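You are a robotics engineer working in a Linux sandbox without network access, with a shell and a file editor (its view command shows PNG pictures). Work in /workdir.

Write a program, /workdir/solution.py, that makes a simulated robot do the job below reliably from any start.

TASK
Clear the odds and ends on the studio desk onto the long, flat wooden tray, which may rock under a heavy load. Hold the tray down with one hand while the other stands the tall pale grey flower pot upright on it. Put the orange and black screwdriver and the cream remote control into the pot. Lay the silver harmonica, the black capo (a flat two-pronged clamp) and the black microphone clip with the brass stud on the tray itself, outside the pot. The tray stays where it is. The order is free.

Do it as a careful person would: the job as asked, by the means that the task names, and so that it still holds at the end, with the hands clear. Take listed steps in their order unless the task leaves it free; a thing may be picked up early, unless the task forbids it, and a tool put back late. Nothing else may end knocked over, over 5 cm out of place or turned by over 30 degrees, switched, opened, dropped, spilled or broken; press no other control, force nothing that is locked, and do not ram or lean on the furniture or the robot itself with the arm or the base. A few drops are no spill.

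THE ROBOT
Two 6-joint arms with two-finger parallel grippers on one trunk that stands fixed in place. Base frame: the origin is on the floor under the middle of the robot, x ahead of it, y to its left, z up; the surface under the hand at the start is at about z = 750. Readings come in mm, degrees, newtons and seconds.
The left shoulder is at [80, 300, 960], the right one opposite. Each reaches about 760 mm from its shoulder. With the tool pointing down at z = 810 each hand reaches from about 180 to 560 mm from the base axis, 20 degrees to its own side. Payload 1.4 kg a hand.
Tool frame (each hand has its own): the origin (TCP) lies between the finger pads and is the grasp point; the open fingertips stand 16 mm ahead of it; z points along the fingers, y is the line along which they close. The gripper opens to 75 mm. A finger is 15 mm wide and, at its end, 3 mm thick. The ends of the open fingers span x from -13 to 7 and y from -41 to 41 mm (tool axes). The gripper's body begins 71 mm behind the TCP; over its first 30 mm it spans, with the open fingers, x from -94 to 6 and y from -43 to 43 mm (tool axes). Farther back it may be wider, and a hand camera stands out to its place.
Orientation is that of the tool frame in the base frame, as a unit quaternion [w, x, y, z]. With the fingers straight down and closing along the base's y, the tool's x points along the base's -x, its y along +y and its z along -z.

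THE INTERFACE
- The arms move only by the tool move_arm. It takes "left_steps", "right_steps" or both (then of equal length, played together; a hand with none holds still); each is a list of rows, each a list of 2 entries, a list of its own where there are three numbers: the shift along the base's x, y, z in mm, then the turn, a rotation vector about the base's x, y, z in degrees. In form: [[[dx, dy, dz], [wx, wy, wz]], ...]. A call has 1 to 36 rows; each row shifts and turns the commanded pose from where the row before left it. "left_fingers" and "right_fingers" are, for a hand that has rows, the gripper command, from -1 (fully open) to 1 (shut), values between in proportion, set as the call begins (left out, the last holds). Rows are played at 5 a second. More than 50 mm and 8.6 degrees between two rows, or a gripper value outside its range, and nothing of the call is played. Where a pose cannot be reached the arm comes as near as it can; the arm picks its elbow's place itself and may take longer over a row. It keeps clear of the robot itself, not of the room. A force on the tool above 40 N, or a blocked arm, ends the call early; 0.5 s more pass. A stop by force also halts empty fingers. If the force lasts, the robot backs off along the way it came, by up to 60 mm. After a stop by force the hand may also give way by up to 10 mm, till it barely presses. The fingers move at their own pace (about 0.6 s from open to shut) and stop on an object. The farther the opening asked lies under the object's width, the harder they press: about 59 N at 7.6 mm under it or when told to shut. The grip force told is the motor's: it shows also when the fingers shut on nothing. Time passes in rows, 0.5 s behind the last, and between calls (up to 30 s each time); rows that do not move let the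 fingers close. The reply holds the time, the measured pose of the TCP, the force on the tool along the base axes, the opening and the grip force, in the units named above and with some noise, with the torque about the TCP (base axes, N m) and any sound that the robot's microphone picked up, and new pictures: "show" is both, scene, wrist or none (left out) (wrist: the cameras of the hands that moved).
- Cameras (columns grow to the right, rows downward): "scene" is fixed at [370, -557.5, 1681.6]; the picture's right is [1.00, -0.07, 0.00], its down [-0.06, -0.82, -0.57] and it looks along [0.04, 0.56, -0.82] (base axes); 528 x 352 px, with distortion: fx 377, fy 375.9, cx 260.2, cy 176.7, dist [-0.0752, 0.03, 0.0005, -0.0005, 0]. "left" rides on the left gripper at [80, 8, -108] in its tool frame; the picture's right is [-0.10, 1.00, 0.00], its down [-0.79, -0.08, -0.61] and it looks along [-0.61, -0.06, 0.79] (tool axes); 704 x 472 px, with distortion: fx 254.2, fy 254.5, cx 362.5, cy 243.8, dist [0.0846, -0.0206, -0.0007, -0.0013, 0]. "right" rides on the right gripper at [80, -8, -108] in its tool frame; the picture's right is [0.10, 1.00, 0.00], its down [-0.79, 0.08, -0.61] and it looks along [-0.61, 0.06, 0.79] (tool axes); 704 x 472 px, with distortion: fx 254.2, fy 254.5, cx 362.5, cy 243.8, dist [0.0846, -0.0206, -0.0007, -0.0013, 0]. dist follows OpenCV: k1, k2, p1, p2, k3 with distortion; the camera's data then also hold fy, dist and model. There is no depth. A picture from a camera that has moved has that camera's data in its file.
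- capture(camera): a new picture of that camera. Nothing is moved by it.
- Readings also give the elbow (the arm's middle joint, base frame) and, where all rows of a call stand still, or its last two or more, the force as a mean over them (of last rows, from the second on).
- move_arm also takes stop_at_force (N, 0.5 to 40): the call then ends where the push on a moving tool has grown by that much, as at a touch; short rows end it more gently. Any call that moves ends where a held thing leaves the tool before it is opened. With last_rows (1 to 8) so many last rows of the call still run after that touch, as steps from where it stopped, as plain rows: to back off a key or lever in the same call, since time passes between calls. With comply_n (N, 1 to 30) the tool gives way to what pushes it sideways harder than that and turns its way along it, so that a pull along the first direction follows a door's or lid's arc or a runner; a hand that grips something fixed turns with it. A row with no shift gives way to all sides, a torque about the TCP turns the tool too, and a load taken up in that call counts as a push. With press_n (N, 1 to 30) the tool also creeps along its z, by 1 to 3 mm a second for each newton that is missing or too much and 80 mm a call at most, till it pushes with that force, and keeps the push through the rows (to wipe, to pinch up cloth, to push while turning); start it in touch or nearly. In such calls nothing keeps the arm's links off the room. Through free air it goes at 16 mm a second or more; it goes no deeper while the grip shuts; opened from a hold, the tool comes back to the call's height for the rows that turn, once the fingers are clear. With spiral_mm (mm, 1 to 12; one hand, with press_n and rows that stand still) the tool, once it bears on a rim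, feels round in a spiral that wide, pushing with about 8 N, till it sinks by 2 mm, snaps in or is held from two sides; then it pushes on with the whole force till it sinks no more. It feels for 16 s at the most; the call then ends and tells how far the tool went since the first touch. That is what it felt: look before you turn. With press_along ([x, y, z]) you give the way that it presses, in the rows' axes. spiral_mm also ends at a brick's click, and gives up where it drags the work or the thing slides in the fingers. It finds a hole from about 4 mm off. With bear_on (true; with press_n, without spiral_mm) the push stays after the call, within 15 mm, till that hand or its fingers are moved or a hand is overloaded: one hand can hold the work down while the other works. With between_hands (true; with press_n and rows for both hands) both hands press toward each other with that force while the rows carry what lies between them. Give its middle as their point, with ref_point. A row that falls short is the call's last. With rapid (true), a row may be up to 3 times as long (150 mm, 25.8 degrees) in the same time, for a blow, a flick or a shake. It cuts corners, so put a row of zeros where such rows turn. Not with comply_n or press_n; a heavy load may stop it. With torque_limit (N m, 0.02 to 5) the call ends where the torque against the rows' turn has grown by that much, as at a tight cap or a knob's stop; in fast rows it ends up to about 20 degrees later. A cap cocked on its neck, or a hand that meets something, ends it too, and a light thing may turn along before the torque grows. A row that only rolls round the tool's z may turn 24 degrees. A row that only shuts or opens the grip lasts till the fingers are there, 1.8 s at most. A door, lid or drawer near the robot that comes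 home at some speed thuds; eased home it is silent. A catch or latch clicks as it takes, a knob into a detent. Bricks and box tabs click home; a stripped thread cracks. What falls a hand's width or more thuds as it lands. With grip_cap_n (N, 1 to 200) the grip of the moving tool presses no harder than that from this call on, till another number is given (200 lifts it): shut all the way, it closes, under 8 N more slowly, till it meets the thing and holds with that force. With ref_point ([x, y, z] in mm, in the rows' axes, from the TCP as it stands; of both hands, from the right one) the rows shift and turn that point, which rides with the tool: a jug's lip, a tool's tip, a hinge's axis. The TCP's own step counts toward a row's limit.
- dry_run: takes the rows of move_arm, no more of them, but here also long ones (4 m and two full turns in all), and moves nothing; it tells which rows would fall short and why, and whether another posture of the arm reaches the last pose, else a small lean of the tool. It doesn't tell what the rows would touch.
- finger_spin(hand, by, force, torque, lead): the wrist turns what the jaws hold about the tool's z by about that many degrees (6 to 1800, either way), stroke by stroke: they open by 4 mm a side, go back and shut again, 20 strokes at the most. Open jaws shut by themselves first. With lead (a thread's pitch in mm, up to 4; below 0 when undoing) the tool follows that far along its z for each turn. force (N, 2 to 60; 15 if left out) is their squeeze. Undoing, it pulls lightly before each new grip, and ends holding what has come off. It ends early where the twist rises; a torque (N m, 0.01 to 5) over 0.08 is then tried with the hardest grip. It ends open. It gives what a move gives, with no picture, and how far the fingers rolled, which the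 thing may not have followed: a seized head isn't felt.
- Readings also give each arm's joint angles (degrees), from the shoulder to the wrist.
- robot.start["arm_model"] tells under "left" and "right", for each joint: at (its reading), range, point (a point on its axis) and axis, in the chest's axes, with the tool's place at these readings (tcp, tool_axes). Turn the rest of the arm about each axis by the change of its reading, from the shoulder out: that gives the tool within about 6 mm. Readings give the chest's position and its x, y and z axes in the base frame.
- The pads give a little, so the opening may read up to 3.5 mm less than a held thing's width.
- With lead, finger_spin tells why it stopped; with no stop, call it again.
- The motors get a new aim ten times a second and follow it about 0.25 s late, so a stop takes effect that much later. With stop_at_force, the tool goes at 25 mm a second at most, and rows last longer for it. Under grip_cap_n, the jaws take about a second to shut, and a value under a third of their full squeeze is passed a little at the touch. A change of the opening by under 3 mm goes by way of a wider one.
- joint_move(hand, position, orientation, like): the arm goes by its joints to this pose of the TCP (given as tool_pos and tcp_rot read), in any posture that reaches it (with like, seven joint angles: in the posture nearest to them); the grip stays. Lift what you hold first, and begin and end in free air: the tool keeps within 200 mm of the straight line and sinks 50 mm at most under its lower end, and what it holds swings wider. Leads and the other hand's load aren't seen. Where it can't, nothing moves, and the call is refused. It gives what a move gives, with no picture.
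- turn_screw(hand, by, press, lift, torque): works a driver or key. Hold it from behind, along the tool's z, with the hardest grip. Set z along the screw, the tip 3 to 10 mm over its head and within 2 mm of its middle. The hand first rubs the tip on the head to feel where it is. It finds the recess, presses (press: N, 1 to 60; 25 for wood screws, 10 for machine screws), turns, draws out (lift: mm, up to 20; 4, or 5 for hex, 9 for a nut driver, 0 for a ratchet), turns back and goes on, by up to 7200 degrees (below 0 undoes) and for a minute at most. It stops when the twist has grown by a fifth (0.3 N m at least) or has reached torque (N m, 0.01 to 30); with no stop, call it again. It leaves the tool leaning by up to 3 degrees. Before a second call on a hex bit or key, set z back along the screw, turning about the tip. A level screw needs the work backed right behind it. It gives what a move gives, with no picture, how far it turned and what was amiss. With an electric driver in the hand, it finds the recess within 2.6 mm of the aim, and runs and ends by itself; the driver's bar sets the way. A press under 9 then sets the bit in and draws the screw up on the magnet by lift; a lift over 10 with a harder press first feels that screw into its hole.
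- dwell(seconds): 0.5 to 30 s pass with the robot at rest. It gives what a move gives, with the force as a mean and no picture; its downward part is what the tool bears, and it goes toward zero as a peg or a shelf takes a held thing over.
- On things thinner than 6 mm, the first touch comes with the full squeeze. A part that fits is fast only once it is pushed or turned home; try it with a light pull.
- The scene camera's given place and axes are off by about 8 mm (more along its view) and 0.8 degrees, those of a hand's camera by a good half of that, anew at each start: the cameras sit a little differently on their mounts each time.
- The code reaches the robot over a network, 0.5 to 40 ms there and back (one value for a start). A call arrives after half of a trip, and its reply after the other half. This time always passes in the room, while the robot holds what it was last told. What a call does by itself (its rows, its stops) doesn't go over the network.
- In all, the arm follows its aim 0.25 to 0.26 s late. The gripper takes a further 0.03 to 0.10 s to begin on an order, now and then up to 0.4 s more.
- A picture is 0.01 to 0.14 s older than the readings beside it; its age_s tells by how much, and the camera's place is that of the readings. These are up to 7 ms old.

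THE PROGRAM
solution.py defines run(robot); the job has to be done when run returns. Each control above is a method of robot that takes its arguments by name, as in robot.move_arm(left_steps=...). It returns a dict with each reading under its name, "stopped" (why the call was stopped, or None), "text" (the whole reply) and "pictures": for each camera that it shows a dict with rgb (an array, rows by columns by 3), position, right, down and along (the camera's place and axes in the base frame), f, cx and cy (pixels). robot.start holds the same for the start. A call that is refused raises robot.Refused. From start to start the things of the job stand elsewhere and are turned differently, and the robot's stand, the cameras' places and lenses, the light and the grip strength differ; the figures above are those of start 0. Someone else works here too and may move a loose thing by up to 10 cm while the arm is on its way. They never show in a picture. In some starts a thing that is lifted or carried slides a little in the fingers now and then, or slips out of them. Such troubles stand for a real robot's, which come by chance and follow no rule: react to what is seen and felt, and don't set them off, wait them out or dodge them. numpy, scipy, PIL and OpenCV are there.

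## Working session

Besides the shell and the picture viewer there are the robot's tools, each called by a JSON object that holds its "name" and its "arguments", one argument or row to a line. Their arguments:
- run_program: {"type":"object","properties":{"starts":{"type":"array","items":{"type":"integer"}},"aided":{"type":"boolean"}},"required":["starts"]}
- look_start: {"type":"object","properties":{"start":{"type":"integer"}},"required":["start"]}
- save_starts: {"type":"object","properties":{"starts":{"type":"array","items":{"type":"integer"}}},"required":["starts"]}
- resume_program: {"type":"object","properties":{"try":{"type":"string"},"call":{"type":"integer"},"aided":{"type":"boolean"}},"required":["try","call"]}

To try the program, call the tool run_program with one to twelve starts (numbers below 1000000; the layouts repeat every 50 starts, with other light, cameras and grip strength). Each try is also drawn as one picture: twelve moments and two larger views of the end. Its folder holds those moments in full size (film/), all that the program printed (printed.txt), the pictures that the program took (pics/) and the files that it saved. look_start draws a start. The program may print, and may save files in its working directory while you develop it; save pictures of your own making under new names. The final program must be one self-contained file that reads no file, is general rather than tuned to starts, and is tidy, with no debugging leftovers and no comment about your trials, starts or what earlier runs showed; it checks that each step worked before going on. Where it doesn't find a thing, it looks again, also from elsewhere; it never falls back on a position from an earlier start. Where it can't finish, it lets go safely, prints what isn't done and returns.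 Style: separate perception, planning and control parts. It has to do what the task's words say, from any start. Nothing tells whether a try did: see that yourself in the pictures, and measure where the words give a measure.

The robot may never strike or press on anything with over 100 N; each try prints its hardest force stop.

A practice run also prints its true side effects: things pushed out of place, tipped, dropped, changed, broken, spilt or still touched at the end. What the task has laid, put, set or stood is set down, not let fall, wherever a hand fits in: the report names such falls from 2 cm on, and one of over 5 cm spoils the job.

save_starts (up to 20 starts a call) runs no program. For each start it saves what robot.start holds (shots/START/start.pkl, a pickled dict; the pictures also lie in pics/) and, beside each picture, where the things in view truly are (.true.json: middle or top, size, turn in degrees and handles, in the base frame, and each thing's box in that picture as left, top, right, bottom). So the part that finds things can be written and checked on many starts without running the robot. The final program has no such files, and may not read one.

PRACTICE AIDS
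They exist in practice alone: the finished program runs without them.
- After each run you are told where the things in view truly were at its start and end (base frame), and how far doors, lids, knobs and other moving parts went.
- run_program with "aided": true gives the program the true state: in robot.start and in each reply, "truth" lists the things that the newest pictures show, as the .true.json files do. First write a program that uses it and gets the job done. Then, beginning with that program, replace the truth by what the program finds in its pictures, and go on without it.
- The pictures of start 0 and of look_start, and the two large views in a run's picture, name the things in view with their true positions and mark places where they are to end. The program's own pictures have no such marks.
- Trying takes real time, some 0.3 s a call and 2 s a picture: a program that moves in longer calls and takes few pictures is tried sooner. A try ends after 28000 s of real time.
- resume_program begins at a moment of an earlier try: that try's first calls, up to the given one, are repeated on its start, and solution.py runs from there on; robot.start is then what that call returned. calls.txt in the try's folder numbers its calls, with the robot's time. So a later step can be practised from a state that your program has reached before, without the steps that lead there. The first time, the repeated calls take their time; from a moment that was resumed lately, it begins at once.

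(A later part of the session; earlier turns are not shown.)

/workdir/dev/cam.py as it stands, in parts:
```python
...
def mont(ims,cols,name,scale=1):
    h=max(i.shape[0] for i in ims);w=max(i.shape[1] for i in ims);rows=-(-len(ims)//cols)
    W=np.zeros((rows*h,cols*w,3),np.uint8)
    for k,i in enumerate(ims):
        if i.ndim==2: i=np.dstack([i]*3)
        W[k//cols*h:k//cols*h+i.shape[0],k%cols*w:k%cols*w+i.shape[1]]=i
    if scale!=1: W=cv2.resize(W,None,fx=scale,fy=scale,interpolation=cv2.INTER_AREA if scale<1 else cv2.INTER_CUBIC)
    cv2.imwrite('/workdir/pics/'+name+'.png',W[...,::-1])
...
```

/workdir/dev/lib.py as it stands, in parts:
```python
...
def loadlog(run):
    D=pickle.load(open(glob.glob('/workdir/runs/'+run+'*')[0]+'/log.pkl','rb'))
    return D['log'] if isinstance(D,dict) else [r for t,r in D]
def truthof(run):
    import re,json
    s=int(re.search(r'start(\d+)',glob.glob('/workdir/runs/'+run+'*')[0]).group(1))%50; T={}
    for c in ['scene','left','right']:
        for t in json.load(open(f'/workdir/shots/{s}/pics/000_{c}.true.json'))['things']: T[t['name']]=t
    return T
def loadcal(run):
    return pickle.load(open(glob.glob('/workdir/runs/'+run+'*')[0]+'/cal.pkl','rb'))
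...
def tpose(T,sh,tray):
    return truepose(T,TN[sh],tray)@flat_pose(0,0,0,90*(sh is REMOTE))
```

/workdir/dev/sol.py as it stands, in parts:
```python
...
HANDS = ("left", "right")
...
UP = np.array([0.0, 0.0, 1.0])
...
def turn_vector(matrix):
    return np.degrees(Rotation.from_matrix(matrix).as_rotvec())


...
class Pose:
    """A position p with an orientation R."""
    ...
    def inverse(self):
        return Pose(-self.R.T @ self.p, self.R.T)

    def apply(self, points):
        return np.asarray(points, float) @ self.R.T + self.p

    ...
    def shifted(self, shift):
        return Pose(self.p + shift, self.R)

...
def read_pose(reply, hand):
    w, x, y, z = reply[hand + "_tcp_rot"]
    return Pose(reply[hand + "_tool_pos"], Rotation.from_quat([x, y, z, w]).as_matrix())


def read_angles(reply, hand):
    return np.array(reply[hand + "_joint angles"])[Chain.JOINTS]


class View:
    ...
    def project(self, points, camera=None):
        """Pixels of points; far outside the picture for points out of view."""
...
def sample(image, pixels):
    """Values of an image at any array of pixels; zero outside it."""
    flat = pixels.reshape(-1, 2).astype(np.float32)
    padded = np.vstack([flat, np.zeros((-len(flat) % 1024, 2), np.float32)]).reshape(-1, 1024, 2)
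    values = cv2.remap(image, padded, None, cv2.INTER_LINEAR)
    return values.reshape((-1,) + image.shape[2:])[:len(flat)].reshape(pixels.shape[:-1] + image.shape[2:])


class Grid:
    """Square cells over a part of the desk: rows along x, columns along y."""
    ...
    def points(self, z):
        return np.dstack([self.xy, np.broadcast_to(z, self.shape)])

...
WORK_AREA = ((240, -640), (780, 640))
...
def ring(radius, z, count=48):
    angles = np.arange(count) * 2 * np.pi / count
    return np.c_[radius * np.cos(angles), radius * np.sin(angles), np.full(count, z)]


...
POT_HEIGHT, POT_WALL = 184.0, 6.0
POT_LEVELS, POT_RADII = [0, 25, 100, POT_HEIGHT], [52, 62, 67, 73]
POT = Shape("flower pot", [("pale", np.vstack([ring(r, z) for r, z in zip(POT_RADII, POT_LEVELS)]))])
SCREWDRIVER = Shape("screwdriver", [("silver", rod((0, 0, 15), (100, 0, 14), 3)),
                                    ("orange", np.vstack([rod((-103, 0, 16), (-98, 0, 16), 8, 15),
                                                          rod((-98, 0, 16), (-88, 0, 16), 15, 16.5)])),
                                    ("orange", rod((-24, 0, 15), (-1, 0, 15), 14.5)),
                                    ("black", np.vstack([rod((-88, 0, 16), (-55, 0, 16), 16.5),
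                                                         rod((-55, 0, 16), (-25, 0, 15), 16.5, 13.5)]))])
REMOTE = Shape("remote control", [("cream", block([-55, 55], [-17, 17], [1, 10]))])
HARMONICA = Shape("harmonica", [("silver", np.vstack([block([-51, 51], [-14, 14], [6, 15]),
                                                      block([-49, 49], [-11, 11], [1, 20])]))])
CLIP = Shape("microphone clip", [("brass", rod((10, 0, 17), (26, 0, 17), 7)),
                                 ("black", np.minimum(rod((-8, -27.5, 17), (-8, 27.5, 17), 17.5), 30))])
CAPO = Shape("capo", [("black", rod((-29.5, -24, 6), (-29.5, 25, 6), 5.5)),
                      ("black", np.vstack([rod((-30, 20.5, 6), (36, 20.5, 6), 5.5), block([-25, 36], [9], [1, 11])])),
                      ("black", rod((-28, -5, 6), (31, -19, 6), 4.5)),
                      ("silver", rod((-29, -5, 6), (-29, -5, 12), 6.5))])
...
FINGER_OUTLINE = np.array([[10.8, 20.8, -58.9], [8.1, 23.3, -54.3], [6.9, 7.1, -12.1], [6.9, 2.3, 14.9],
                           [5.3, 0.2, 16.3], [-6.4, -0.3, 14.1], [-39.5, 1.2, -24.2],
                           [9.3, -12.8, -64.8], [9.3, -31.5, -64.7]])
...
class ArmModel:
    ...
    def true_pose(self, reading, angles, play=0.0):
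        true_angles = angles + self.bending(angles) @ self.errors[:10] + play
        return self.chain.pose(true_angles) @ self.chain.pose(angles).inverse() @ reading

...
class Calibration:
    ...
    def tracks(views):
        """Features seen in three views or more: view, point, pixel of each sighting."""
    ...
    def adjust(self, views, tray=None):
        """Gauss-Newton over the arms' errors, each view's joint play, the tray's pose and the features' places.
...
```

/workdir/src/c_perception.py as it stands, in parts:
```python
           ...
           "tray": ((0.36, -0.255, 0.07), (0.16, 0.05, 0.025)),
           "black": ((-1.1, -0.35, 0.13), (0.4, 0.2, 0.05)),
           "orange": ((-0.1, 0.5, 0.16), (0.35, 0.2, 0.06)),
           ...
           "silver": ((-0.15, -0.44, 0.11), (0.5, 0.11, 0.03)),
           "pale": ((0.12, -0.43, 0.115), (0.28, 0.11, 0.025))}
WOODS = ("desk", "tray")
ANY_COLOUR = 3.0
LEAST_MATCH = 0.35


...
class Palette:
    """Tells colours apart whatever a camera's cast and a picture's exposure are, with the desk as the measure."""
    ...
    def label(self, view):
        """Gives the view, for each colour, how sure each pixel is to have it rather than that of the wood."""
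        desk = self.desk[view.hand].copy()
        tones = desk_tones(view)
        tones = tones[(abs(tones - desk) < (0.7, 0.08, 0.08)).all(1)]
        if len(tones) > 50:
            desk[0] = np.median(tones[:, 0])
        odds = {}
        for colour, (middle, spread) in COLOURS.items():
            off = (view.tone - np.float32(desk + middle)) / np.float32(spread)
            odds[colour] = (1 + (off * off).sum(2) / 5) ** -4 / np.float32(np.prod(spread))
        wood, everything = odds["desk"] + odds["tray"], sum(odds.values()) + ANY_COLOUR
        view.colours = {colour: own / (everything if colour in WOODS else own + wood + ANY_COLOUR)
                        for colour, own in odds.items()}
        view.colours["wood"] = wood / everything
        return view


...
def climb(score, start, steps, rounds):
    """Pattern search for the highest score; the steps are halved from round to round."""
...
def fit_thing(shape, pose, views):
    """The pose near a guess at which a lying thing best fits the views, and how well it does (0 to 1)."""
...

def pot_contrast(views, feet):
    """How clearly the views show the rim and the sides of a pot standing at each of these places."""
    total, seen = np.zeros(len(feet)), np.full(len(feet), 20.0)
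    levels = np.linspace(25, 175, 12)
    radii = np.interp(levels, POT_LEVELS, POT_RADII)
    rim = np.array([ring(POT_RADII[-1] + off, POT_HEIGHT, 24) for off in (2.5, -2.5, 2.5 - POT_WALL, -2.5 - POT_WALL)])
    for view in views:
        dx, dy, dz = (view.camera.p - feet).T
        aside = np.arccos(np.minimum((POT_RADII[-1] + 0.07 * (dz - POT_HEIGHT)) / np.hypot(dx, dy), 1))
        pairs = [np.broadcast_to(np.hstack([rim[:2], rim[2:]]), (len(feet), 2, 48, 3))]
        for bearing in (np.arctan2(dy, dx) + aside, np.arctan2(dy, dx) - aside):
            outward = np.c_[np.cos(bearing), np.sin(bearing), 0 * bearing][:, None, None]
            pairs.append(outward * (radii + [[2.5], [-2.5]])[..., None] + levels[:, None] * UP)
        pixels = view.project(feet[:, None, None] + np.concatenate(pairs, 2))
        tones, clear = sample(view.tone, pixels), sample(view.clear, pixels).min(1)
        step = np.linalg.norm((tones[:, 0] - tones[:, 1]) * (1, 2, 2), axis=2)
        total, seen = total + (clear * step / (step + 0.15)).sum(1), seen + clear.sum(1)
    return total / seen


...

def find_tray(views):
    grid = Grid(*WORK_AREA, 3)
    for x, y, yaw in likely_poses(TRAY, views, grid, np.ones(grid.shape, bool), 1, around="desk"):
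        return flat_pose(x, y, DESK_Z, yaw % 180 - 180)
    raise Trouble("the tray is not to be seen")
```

View /workdir/pics/a.png

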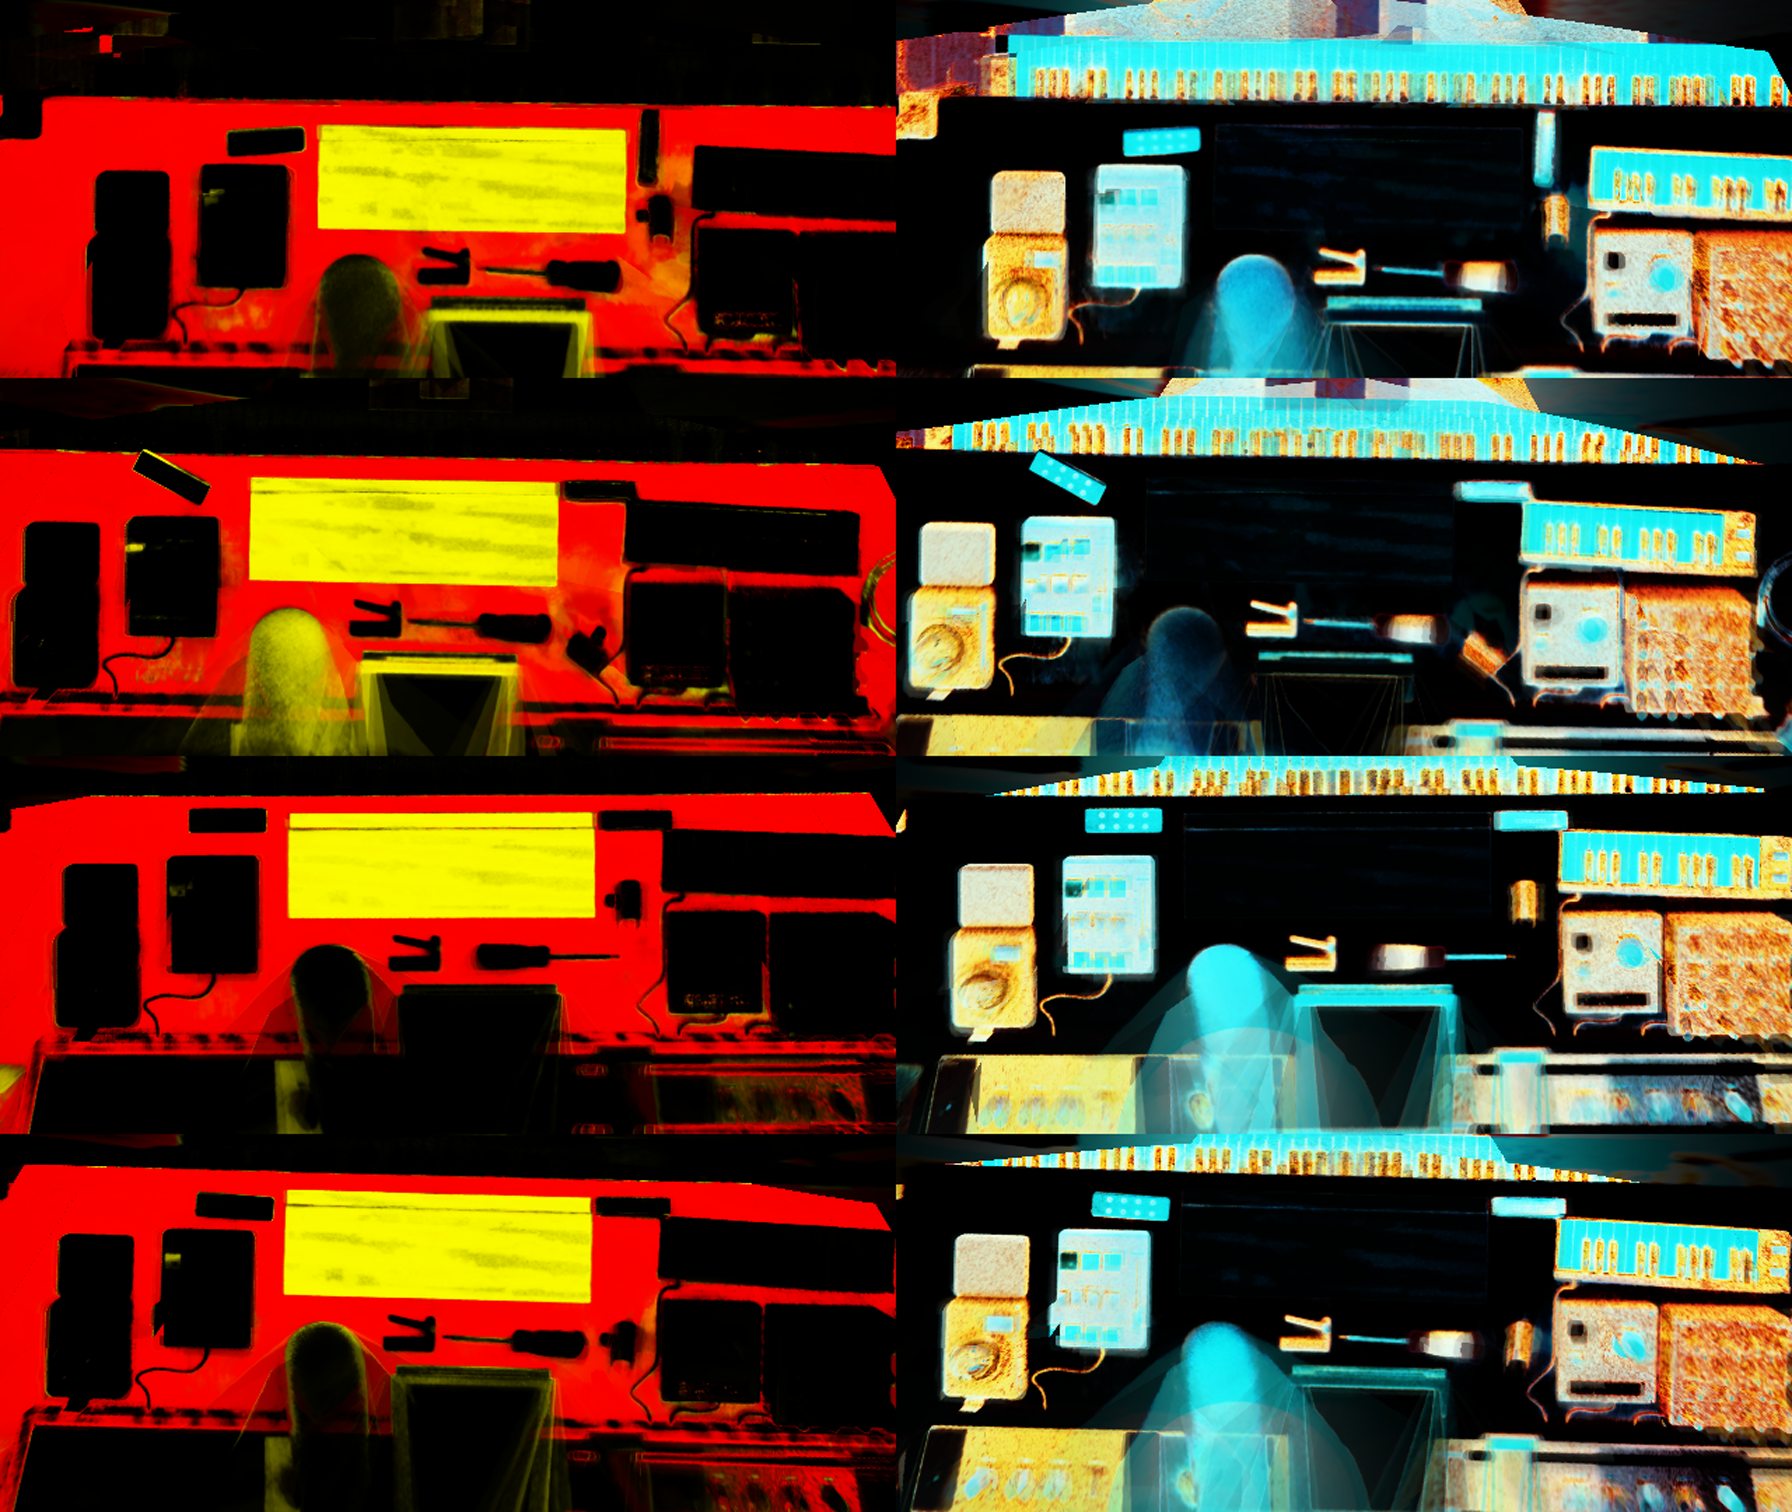

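```bash
cd /workdir; python - <<'E'
s=open('src/c_perception.py').read()
s=s.replace('''        wood, everything = odds["desk"] + odds["tray"], sum(odds.values()) + ANY_COLOUR
        view.colours = {colour: own / (everything if colour in WOODS else own + wood + ANY_COLOUR)
                        for colour, own in odds.items()}
        view.colours["wood"] = wood / everything
''','''        light = view.tone[..., 0]
        for colour in WOODS:
            odds[colour] *= np.clip((light - np.float32(desk[0] - DEEPEST_SHADOW)) / 0.4, 0, 1) ** 3
        pale = odds.pop("pale")
        wood, everything = odds["desk"] + odds["tray"], sum(odds.values()) + ANY_COLOUR
        view.colours = {colour: own / (everything if colour in WOODS else own + wood + ANY_COLOUR)
                        for colour, own in odds.items()}
        view.colours["wood"] = wood / everything
        roughness = cv2.GaussianBlur(abs(light - cv2.GaussianBlur(light, (0, 0), 3)), (0, 0), 3)
        view.colours["pale"] = pale / (pale + odds["desk"] + odds["black"] + ANY_COLOUR) / (1 + (roughness / 0.04) ** 4)
''')
s=s.replace('''ANY_COLOUR = 3.0
''','''ANY_COLOUR = 3.0
DEEPEST_SHADOW = 0.9
''')
s=s.replace('''"pale": ((0.12, -0.43, 0.115), (0.28, 0.11, 0.025))''','''"pale": ((0.1, -0.42, 0.115), (0.3, 0.15, 0.03))''')
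s=s.replace('''"black": ((-1.1, -0.35, 0.13), (0.4, 0.2, 0.05))''','''"black": ((-1.15, -0.3, 0.12), (0.42, 0.22, 0.06))''')
s=s.replace("ANY_COLOUR = 3.0","ANY_COLOUR = 2.0")
old=s[s.index("def pot_contrast"):s.index("def find_tray")]
new='''def pot_paleness(views, feet):
    """How much of a pot's body, standing at each of these places, the views show smooth and pale."""
    body = feet[:, None] + np.vstack([ring(radius - 18, z, 5) for radius, z in ((62, 30), (67, 90), (71, 150))])
    total, seen = np.zeros(len(feet)), np.full(len(feet), 3.0)
    for view in views:
        pixels = view.project(body)
        clear = sample(view.clear, pixels)
        total, seen = total + (clear * sample(view.colours["pale"], pixels)).sum(1), seen + clear.sum(1)
    return total / seen


def pot_contrast(views, feet):
    """How clearly the views show the rim and the sides of a pot standing at each of these places."""
    total, seen = np.zeros(len(feet)), np.full(len(feet), 15.0)
    levels = np.linspace(25, 175, 12)
    radii = np.interp(levels, POT_LEVELS, POT_RADII)
    rim = np.array([ring(POT_RADII[-1] + off, POT_HEIGHT, 24) for off in (2.5, -2.5, 2.5 - POT_WALL, -2.5 - POT_WALL)])
    for view in views:
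        dx, dy, dz = (view.camera.p - feet).T
        aside = np.arccos(np.minimum((POT_RADII[-1] + 0.07 * (dz - POT_HEIGHT)) / np.hypot(dx, dy), 1))
        pairs = [np.broadcast_to(np.hstack([rim[:2], rim[2:]]), (len(feet), 2, 48, 3))]
        for bearing in (np.arctan2(dy, dx) + aside, np.arctan2(dy, dx) - aside):
            outward = np.c_[np.cos(bearing), np.sin(bearing), 0 * bearing][:, None, None]
            pairs.append(outward * (radii + [[2.5], [-2.5]])[..., None] + levels[:, None] * UP)
        pixels = view.project(feet[:, None, None] + np.concatenate(pairs, 2))
        tones, clear = sample(view.tone, pixels), sample(view.clear, pixels).min(1)
        step = np.linalg.norm((tones[:, 0] - tones[:, 1]) * (1, 2, 2), axis=2)
        total, seen = total + (clear * step / (step + 0.15)).sum(1), seen + clear.sum(1)
    return total / seen


def fit_pot(feet, views):
    """The pot's pose near the best of these places, and how well it fits (0 to 1)."""
    paleness = pot_paleness(views, feet)
    palest = np.argsort(paleness)[-2500:]
    foot = feet[palest[(paleness[palest] * pot_contrast(views, feet[palest]) ** 2).argmax()]]
    best, contrast = climb(lambda x: pot_contrast(views, x[None])[0] - 3e-4 * (x[2] - foot[2]) ** 2, foot, (3, 3, 2), 3)
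    return Pose(best), min(1.0, (contrast / 0.65) ** 2) * pot_paleness(views, best[None])[0]


'''
s=s.replace(old,new)
open('src/c_perception.py','w').write(s)
E
cd dev; cat > p1.py <<'E'
from lib import *
ims=[]
for run in sys.argv[1:]:
    cal,views,tr=loadcal(run);T=truthof(run);t0=time.time();L=loadlog(run)
    pal=Palette(views);[pal.label(v) for v in views];print(run,time.time()-t0)
    feet=Grid(*WORK_AREA,5).points(750).reshape(-1,3);tp=tpose(T,POT,tr).p
    for f in (feet,feet[np.linalg.norm(feet-tp,axis=1)>25],feet[np.linalg.norm(feet-tp,axis=1)>100]):
        P,q=fit_pot(f,views);print(' pot',P.p-tp,'%.2f'%q,end='')
    print(time.time()-t0)
    cl={} if run=='005' else {CAPO:[(16,'left')],SCREWDRIVER:[(17,'left')],CLIP:[(18,'left')],HARMONICA:[(19,'left')],REMOTE:[(8,'right'),(9,'right')]}
    for sh in (SCREWDRIVER,REMOTE,HARMONICA,CLIP,CAPO):
        s='';tp=tpose(T,sh,tr)
        for vs in [views,views[::2],views[1::2]]+[[pal.label(cal.view(L[i],h))] for i,h in cl.get(sh,[])]:
            P,q=fit_thing(sh,tp,vs)
            s+=' | %.1f %.1f %.0f q%.2f'%(*(P.p-tp.p)[:2],(P.yaw-tp.yaw+180)%360-180,q)
            if len(vs)==1 and sh is not REMOTE:
                v=vs[0];c=np.int32(v.project(P.p[None])[0]-[110,70]).clip(0);im=v.rgb.copy()
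                for _,p in sh.parts: cv2.polylines(im,[cv2.convexHull(np.int32(v.project(P.apply(p))*16))],True,(0,255,0),1,cv2.LINE_AA,4)
                m=np.uint8(255*np.dstack([v.colours[k] for k in ('wood','black','silver')]))
                ims.append(np.vstack([x[c[1]:c[1]+140,c[0]:c[0]+220] for x in (im,m)]))
        print(sh.name[:6],s)
mont(ims,6,'a',1.4)
E
python p1.py 004_start4 004_start8 004_start9 005
```

```text
004_start4 1.322561264038086
 pot [0.   0.17 3.5 ] 0.90 pot [-14.75  22.17   2.  ] 0.36 pot [-198.25   39.42    2.  ] 0.303.8675894737243652
screwd  | -3.0 0.8 -2 q0.70 | -3.0 0.8 -2 q0.70 | -3.8 0.0 -2 q0.60 | 1.5 0.4 -1 q0.85
remote  | 2.2 -0.8 0 q0.81 | 1.1 -3.0 1 q0.83 | 2.2 -0.8 0 q0.81 | -25.1 -33.8 -1 q0.75 | -29.6 -33.8 5 q0.48
harmon  | 1.1 -0.4 1 q0.70 | 1.1 -0.4 1 q0.70 | 0.0 0.0 0 q0.00 | -18.0 -1.9 1 q0.55
microp  | -5.2 0.8 1 q0.55 | -5.2 0.8 1 q0.55 | 4.5 15.0 3 q0.29 | -6.0 0.8 -2 q0.42
capo  | -0.8 0.4 -1 q0.74 | -0.8 0.8 -1 q0.84 | -1.1 -0.8 -1 q0.65 | 7.5 -2.2 -1 q0.70
004_start8 1.1727747917175293
 pot [ 1.45 -1.17  2.  ] 0.86 pot [-15.05  26.83   0.  ] 0.32 pot [-188.55  155.83    0.  ] 0.313.6609504222869873
screwd  | -1.9 1.1 -1 q0.71 | -1.9 1.1 -1 q0.71 | -1.9 2.6 -2 q0.63 | 3.0 0.0 -1 q0.79
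remote  | 1.1 -1.5 -2 q0.61 | 0.0 0.0 0 q0.00 | 1.1 -1.5 -2 q0.61 | 0.0 -5.6 -3 q0.62 | -0.8 -3.8 -2 q0.69
harmon  | 2.2 0.8 -1 q0.73 | 2.2 0.8 -1 q0.73 | 9.0 20.2 -12 q0.52 | 2.2 -0.4 -1 q0.80
microp  | 1.9 0.4 0 q0.62 | 1.9 0.4 0 q0.62 | -4.9 -6.0 7 q0.41 | 9.4 -2.2 0 q0.56
capo  | 0.0 0.4 -1 q0.73 | 0.0 0.8 0 q0.84 | 0.0 0.4 -1 q0.73 | 7.9 -6.0 -3 q0.75
004_start9 1.1490516662597656
 pot [1.29 0.59 1.5 ] 0.86 pot [-185.21  298.59    1.  ] 0.36 pot [-185.21  298.59    1.  ] 0.363.5529704093933105
screwd  | -0.4 0.0 1 q0.82 | -0.4 0.0 1 q0.82 | -1.5 -2.6 1 q0.58 | 1.9 -1.1 0 q0.83
remote  | 0.8 0.4 0 q0.92 | 0.0 0.0 0 q0.00 | 0.8 0.4 0 q0.92 | 1.1 0.8 0 q0.89 | -0.4 0.0 -1 q0.89
harmon  | 1.5 0.0 1 q0.75 | 1.5 0.0 1 q0.75 | 0.0 0.0 0 q0.00 | 3.0 -1.1 0 q0.77
microp  | -1.1 0.8 0 q0.73 | -1.1 0.8 0 q0.73 | 1.5 8.2 -2 q0.33 | -6.4 0.0 0 q0.57
capo  | -1.1 0.4 -1 q0.79 | -0.4 1.1 0 q0.86 | -1.1 0.4 -1 q0.79 | 6.0 -4.1 -1 q0.66
005 1.176598310470581
 pot [ 0.3  -0.57  3.  ] 0.84 pot [-164.7   179.43    0.  ] 0.33 pot [-164.7   179.43    0.  ] 0.333.728708028793335
screwd  | -1.1 1.1 -1 q0.74 | -1.1 1.1 -1 q0.74 | -1.5 3.8 -1 q0.63
remote  | 0.8 -1.1 1 q0.85 | 0.0 0.0 0 q0.00 | 0.8 -1.1 1 q0.85
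harmon  | 2.2 -0.8 -1 q0.75 | 2.2 -0.8 -1 q0.75 | 0.0 0.0 0 q0.00
microp  | -3.0 1.5 -2 q0.62 | -3.0 1.5 -2 q0.62 | 4.9 19.1 3 q0.26
capo  | -0.8 1.1 0 q0.79 | 0.0 1.1 -1 q0.84 | -0.8 0.8 0 q0.76
```

View /workdir/pics/a.png

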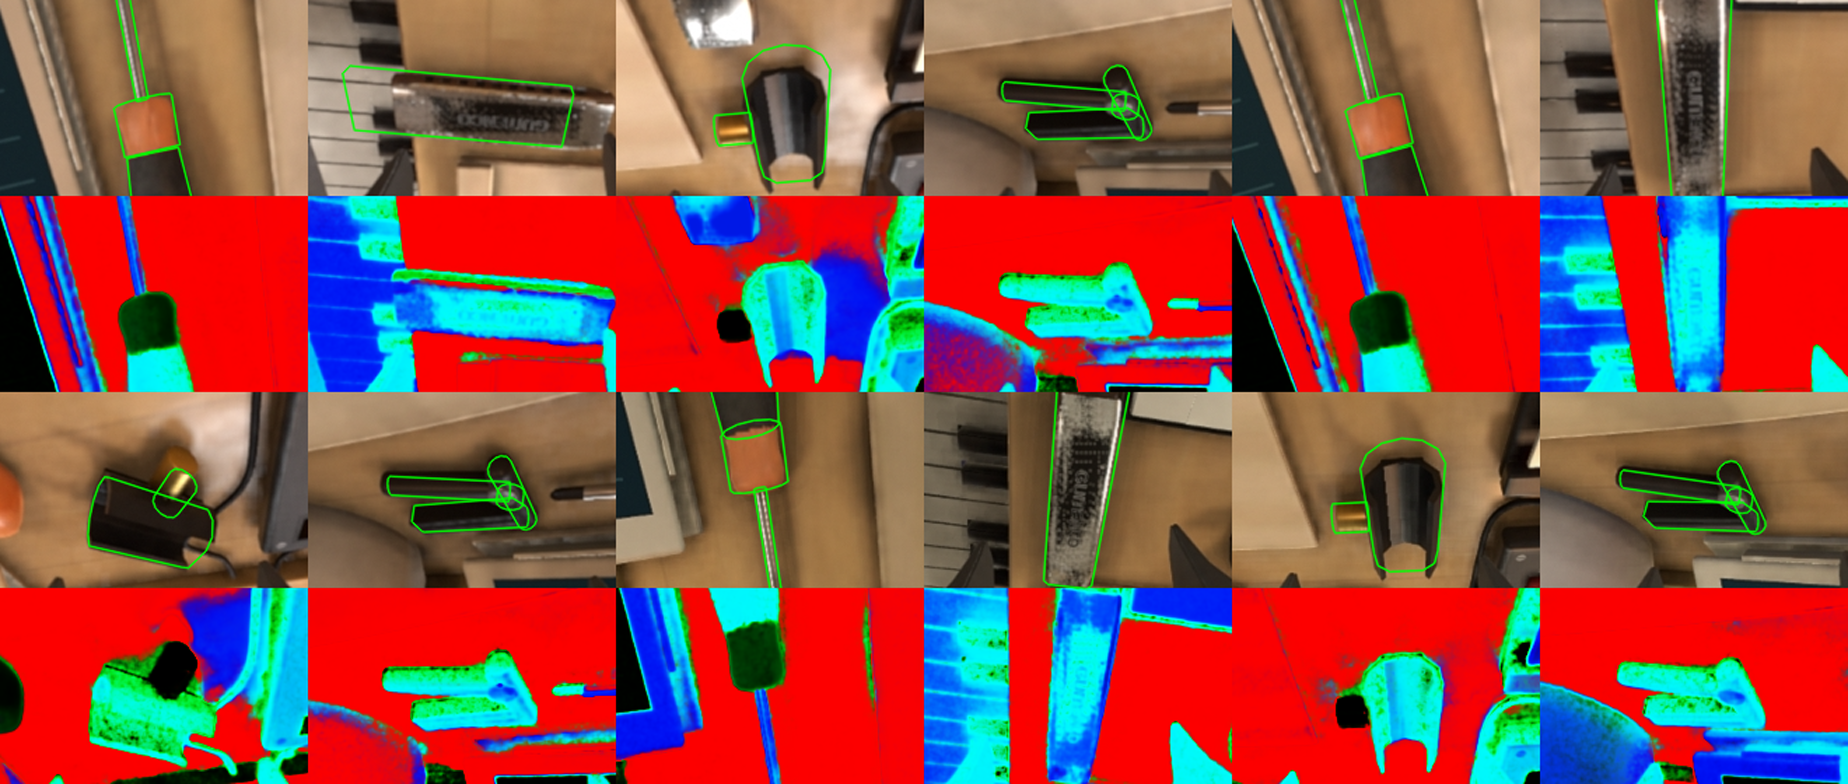

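```bash
cd /workdir/dev; cat > c9.py <<'E'
from lib import *
for run in sys.argv[1:]:
    cal,views,tr=loadcal(run);L=loadlog(run);T=truthof(run)
    extra=[cal.view(L[i],'left') for i in (16,17,18,19,20)]+[cal.view(L[i],'right') for i in (8,9,11)]
    before=[v.camera for v in extra]
    for h in HANDS: print(h,cal.arms[h].errors)
    tr2=cal.adjust(views+extra,tr);M=tr@tr2.inverse()
    for h in HANDS: print(h,cal.arms[h].errors)
    x=cal.dbg[0][32:-3].reshape(-1,6)[14:]
    seen,_,_=cal.tracks(views+extra)
    for k,(v,b) in enumerate(zip(extra,before)):
        c=M@v.camera;print(' ',v.hand[0],(seen==14+k).sum(),v.angles,'dp',c.p-b.p,'dr',turn_vector(c.R@b.R.T),'play',x[k])
    pal=Palette(views);[pal.label(v) for v in extra]
    tp=tpose(T,CAPO,tr2);print('capo',fit_thing(CAPO,tp,extra[:1])[0].p-tp.p)
    for dz in (-4,-2,0,2,4,6,8):
        P,q=fit_thing(CAPO,tp.shifted([0,0,dz]),extra[:1]);print(dz,P.p-tp.p,'%.3f'%q,end='; ')
    r=L[25];P=cal.arms['left'].true_pose(read_pose(r,'left'),read_angles(r,'left'));print('\ntouch',P.apply(FINGER_OUTLINE[3:6])[:,2])
E
export OMP_NUM_THREADS=1; (python -W ignore c9.py 004_start4 004_start8 > o1.txt &  python -W ignore c9.py 004_start9 > o2.txt; wait) 2>&1 | tail -3; cat o1.txt o2.txt
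```

```text
left [ 0.75 -0.31 -0.16  0.54 -0.31 -2.09  0.01 -0.    0.13 -0.06  0.12  0.16 -0.06  0.22 -0.25 -0.04]
right [ 0.31 -0.11 -0.13  2.47  2.4  -1.81  0.01  0.01  0.2   0.01  0.07  0.08 -0.08  0.16  0.03 -0.04]
left [ 1.01 -0.57  0.12  0.06 -0.29 -2.27  0.03  0.01  0.24 -0.05  0.12  0.33 -0.11  0.28 -0.3  -0.1 ]
right [ 0.13 -0.65  0.58  2.31  2.45 -1.63 -0.    0.05  0.03 -0.2   0.5  -0.04 -0.    0.21  0.17 -0.01]
  l 5 [23.8 53.6 70.1 16.  86.4 15.2] dp [-2.01  1.02 -2.33] dr [ 0.22  0.01 -0.16] play [ 0.09  0.07  0.04  0.07  0.03 -0.19]
  l 11 [-0.7 54.7 66.6 37.6 70.4 82.3] dp [-2.43 -0.12 -1.87] dr [ 0.11 -0.1   0.  ] play [ 0.09  0.01  0.03  0.03  0.02 -0.01]
  l 22 [-0.7 37.6 91.6 26.7 89.4  0. ] dp [-2.35  0.73 -1.06] dr [-0.16 -0.08  0.19] play [-0.08 -0.01  0.02  0.05 -0.12  0.15]
  l 13 [  7.   36.5  94.8  49.2  89.7 -72.4] dp [-2.34  1.   -1.01] dr [-0.04 -0.01  0.26] play [-0.09  0.    0.04  0.07  0.01  0.13]
  l 35 [12.3 35.8 92.6 42.8 91.8 12. ] dp [-1.48  1.28 -1.26] dr [-0.04 -0.2   0.19] play [-0.13  0.    0.01 -0.01  0.03  0.02]
  r 12 [  3.4  32.8  97.8  48.   75.4 -85.9] dp [-0.26 -0.94  1.69] dr [-0.42 -0.02 -0.02] play [-0.1  -0.05  0.01  0.08  0.26 -0.04]
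  r 24 [-6.2 43.  85.8 59.3 61.8 61.4] dp [-1.    2.92  2.6 ] dr [0.4  0.44 0.33] play [ 0.23 -0.    0.07  0.25 -0.29 -0.07]
  r 18 [24.  33.9 94.2 38.1 95.7 23.4] dp [-0.71 -1.78  0.51] dr [-0.25  0.09 -0.1 ] play [-0.13  0.03  0.05  0.06  0.18 -0.06]
capo [1.5  0.75 0.  ]
-4 [ 8.25 -2.25 -4.  ] 0.665; -2 [ 4.88 -0.75 -2.  ] 0.695; 0 [1.5  0.75 0.  ] 0.711; 2 [-1.5  3.   2. ] 0.696; 4 [-4.5   3.75  4.  ] 0.690; 6 [-7.88  5.25  6.  ] 0.679; 8 [-10.88   6.     8.  ] 0.661; 
touch [761.31 760.21 764.41]
left [ 0.85 -0.49 -0.29 -2.8  -0.47 -5.57  0.01 -0.01  0.1   0.02  0.13 -0.21 -0.04 -0.17  0.1   0.09]
right [-0.79 -0.09 -0.48 -0.21 -0.51 -1.64  0.02 -0.05  0.01  0.02  0.08  0.2  -0.13  0.12  0.02 -0.07]
left [ 0.79 -0.77  0.06 -3.22 -0.64 -5.75  0.02  0.01  0.33  0.02  0.03 -0.15 -0.18 -0.29 -0.    0.07]
right [-0.82 -0.65 -0.02 -0.61 -0.5  -1.57  0.04 -0.    0.12 -0.33 -0.12  0.35 -0.36  0.15 -0.04 -0.12]
  l 7 [35.5 55.9 66.4 17.8 93.7 24.8] dp [-0.63  2.97 -1.8 ] dr [0.46 0.04 0.04] play [-0.05  0.06  0.03  0.04  0.18 -0.17]
  l 17 [11.5 46.8 84.3 25.4 75.1 94.5] dp [-2.63  1.21 -0.94] dr [ 0.15  0.23 -0.29] play [ 0.05 -0.03  0.04  0.13 -0.02 -0.22]
  l 39 [ 9.9 53.2 64.1 38.8 93.7  9.5] dp [-1.8   1.2  -1.29] dr [0.03 0.2  0.07] play [0.01 0.04 0.05 0.09 0.01 0.1 ]
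  l 17 [ 19.8  28.5 108.2  43.5  89.5 -59.6] dp [-1.45  1.06 -0.88] dr [-0.31 -0.13  0.15] play [-0.04 -0.02  0.    0.04 -0.02  0.14]
  l 39 [24.7 41.8 81.1 47.8 93.7 24.4] dp [-0.65  2.   -0.67] dr [-0.04  0.04  0.13] play [-0.14  0.    0.01  0.05 -0.06  0.02]
  r 21 [ -18.9   24.4  111.1   49.1   76.  -109.2] dp [-1.46  1.33  0.87] dr [ 0.16 -0.28  0.03] play [ 0.03 -0.09 -0.01  0.1  -0.15 -0.01]
  r 48 [-18.4  42.9  80.5  71.5  72.8 -28. ] dp [-0.17  0.96 -0.5 ] dr [ 0.1  -0.44  0.04] play [ 0.04  0.05 -0.02 -0.13 -0.19 -0.07]
  r 20 [ 30.2  26.5 111.2  27.2 108.2 -54.7] dp [-2.41 -1.49  0.99] dr [-0.23 -0.17 -0.12] play [-0.06 -0.05  0.05  0.14  0.27 -0.  ]
capo [2.25 0.   0.  ]
-4 [ 9.38 -3.75 -4.  ] 0.723; -2 [ 6.   -1.88 -2.  ] 0.768; 0 [2.25 0.   0.  ] 0.792; 2 [-0.38  1.5   2.  ] 0.794; 4 [-3.75  3.    4.  ] 0.793; 6 [-7.5  4.5  6. ] 0.787; 8 [-11.25   6.     8.  ] 0.775; 
touch [760.38 759.44 764.32]
left [-1.2   0.15 -0.41  1.61 -2.85  0.05  0.02 -0.03  0.3   0.01 -0.13  0.12 -0.06 -0.13  0.09 -0.05]
right [ 0.07 -0.35 -0.15  0.78 -0.63 -3.94  0.01  0.02  0.32 -0.02  0.16 -0.06 -0.1  -0.18 -0.17  0.  ]
left [-1.34 -0.49  0.27  1.02 -2.92 -0.04  0.03  0.01  0.49 -0.06 -0.41  0.17 -0.38 -0.14  0.12 -0.07]
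right [ 0.14 -0.44 -0.29  0.87 -0.53 -3.97  0.02  0.02  0.27 -0.04  0.41  0.07 -0.11 -0.23 -0.22 -0.06]
  l 6 [33.9 41.4 93.3  5.3 93.2 23.6] dp [-1.43  3.31 -0.54] dr [ 0.32  0.16 -0.14] play [-0.03  0.06  0.05  0.1   0.12 -0.2 ]
  l 33 [ -0.1  36.  103.4  20.1  70.5  83.6] dp [-2.55  0.62  0.32] dr [-0.13 -0.09 -0.27] play [ 0.05 -0.02  0.02  0.04 -0.09 -0.13]
  l 28 [  8.   20.9 118.5  17.   93.3   8. ] dp [-1.66  1.53  0.37] dr [-0.11 -0.06 -0.02] play [-0.11 -0.09 -0.03  0.08 -0.08 -0.03]
  l 25 [ 14.5  17.6 124.7  37.8  89.7 -64.5] dp [-1.67  1.2   0.07] dr [ 0.06 -0.18  0.04] play [-0.04 -0.04  0.02  0.09  0.14  0.05]
  l 51 [ 21.2  29.1 102.4  39.1  93.4  21.2] dp [-1.18  1.95 -0.1 ] dr [-0.06  0.03  0.12] play [-0.1  -0.02  0.04  0.08  0.01  0.08]
  r 28 [ -7.1  12.8 128.3  40.8  75.4 -97. ] dp [ 0.21 -0.06  0.91] dr [-0.07 -0.01  0.26] play [ 0.03 -0.07 -0.02  0.11  0.03 -0.19]
  r 52 [-13.5  29.8 104.5  59.5  68.8   0.5] dp [0.06 0.54 0.15] dr [-0.08 -0.16  0.21] play [ 0.14 -0.   -0.04 -0.07  0.03 -0.05]
  r 27 [ 38.   24.7 110.5  33.4 107.6 -22.5] dp [-0.26 -0.16 -0.25] dr [-0.19  0.02 -0.04] play [-0.03  0.11  0.07 -0.03  0.09  0.02]
capo [1.12 0.75 0.  ]
-4 [ 8.25 -3.38 -4.  ] 0.632; -2 [ 4.88 -1.5  -2.  ] 0.659; 0 [1.12 0.75 0.  ] 0.679; 2 [-1.12  2.25  2.  ] 0.658; 4 [-4.12  4.12  4.  ] 0.645; 6 [-7.12  5.62  6.  ] 0.626; 8 [-10.12   6.75   8.  ] 0.600; 
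touch [760.44 759.35 763.09]
```

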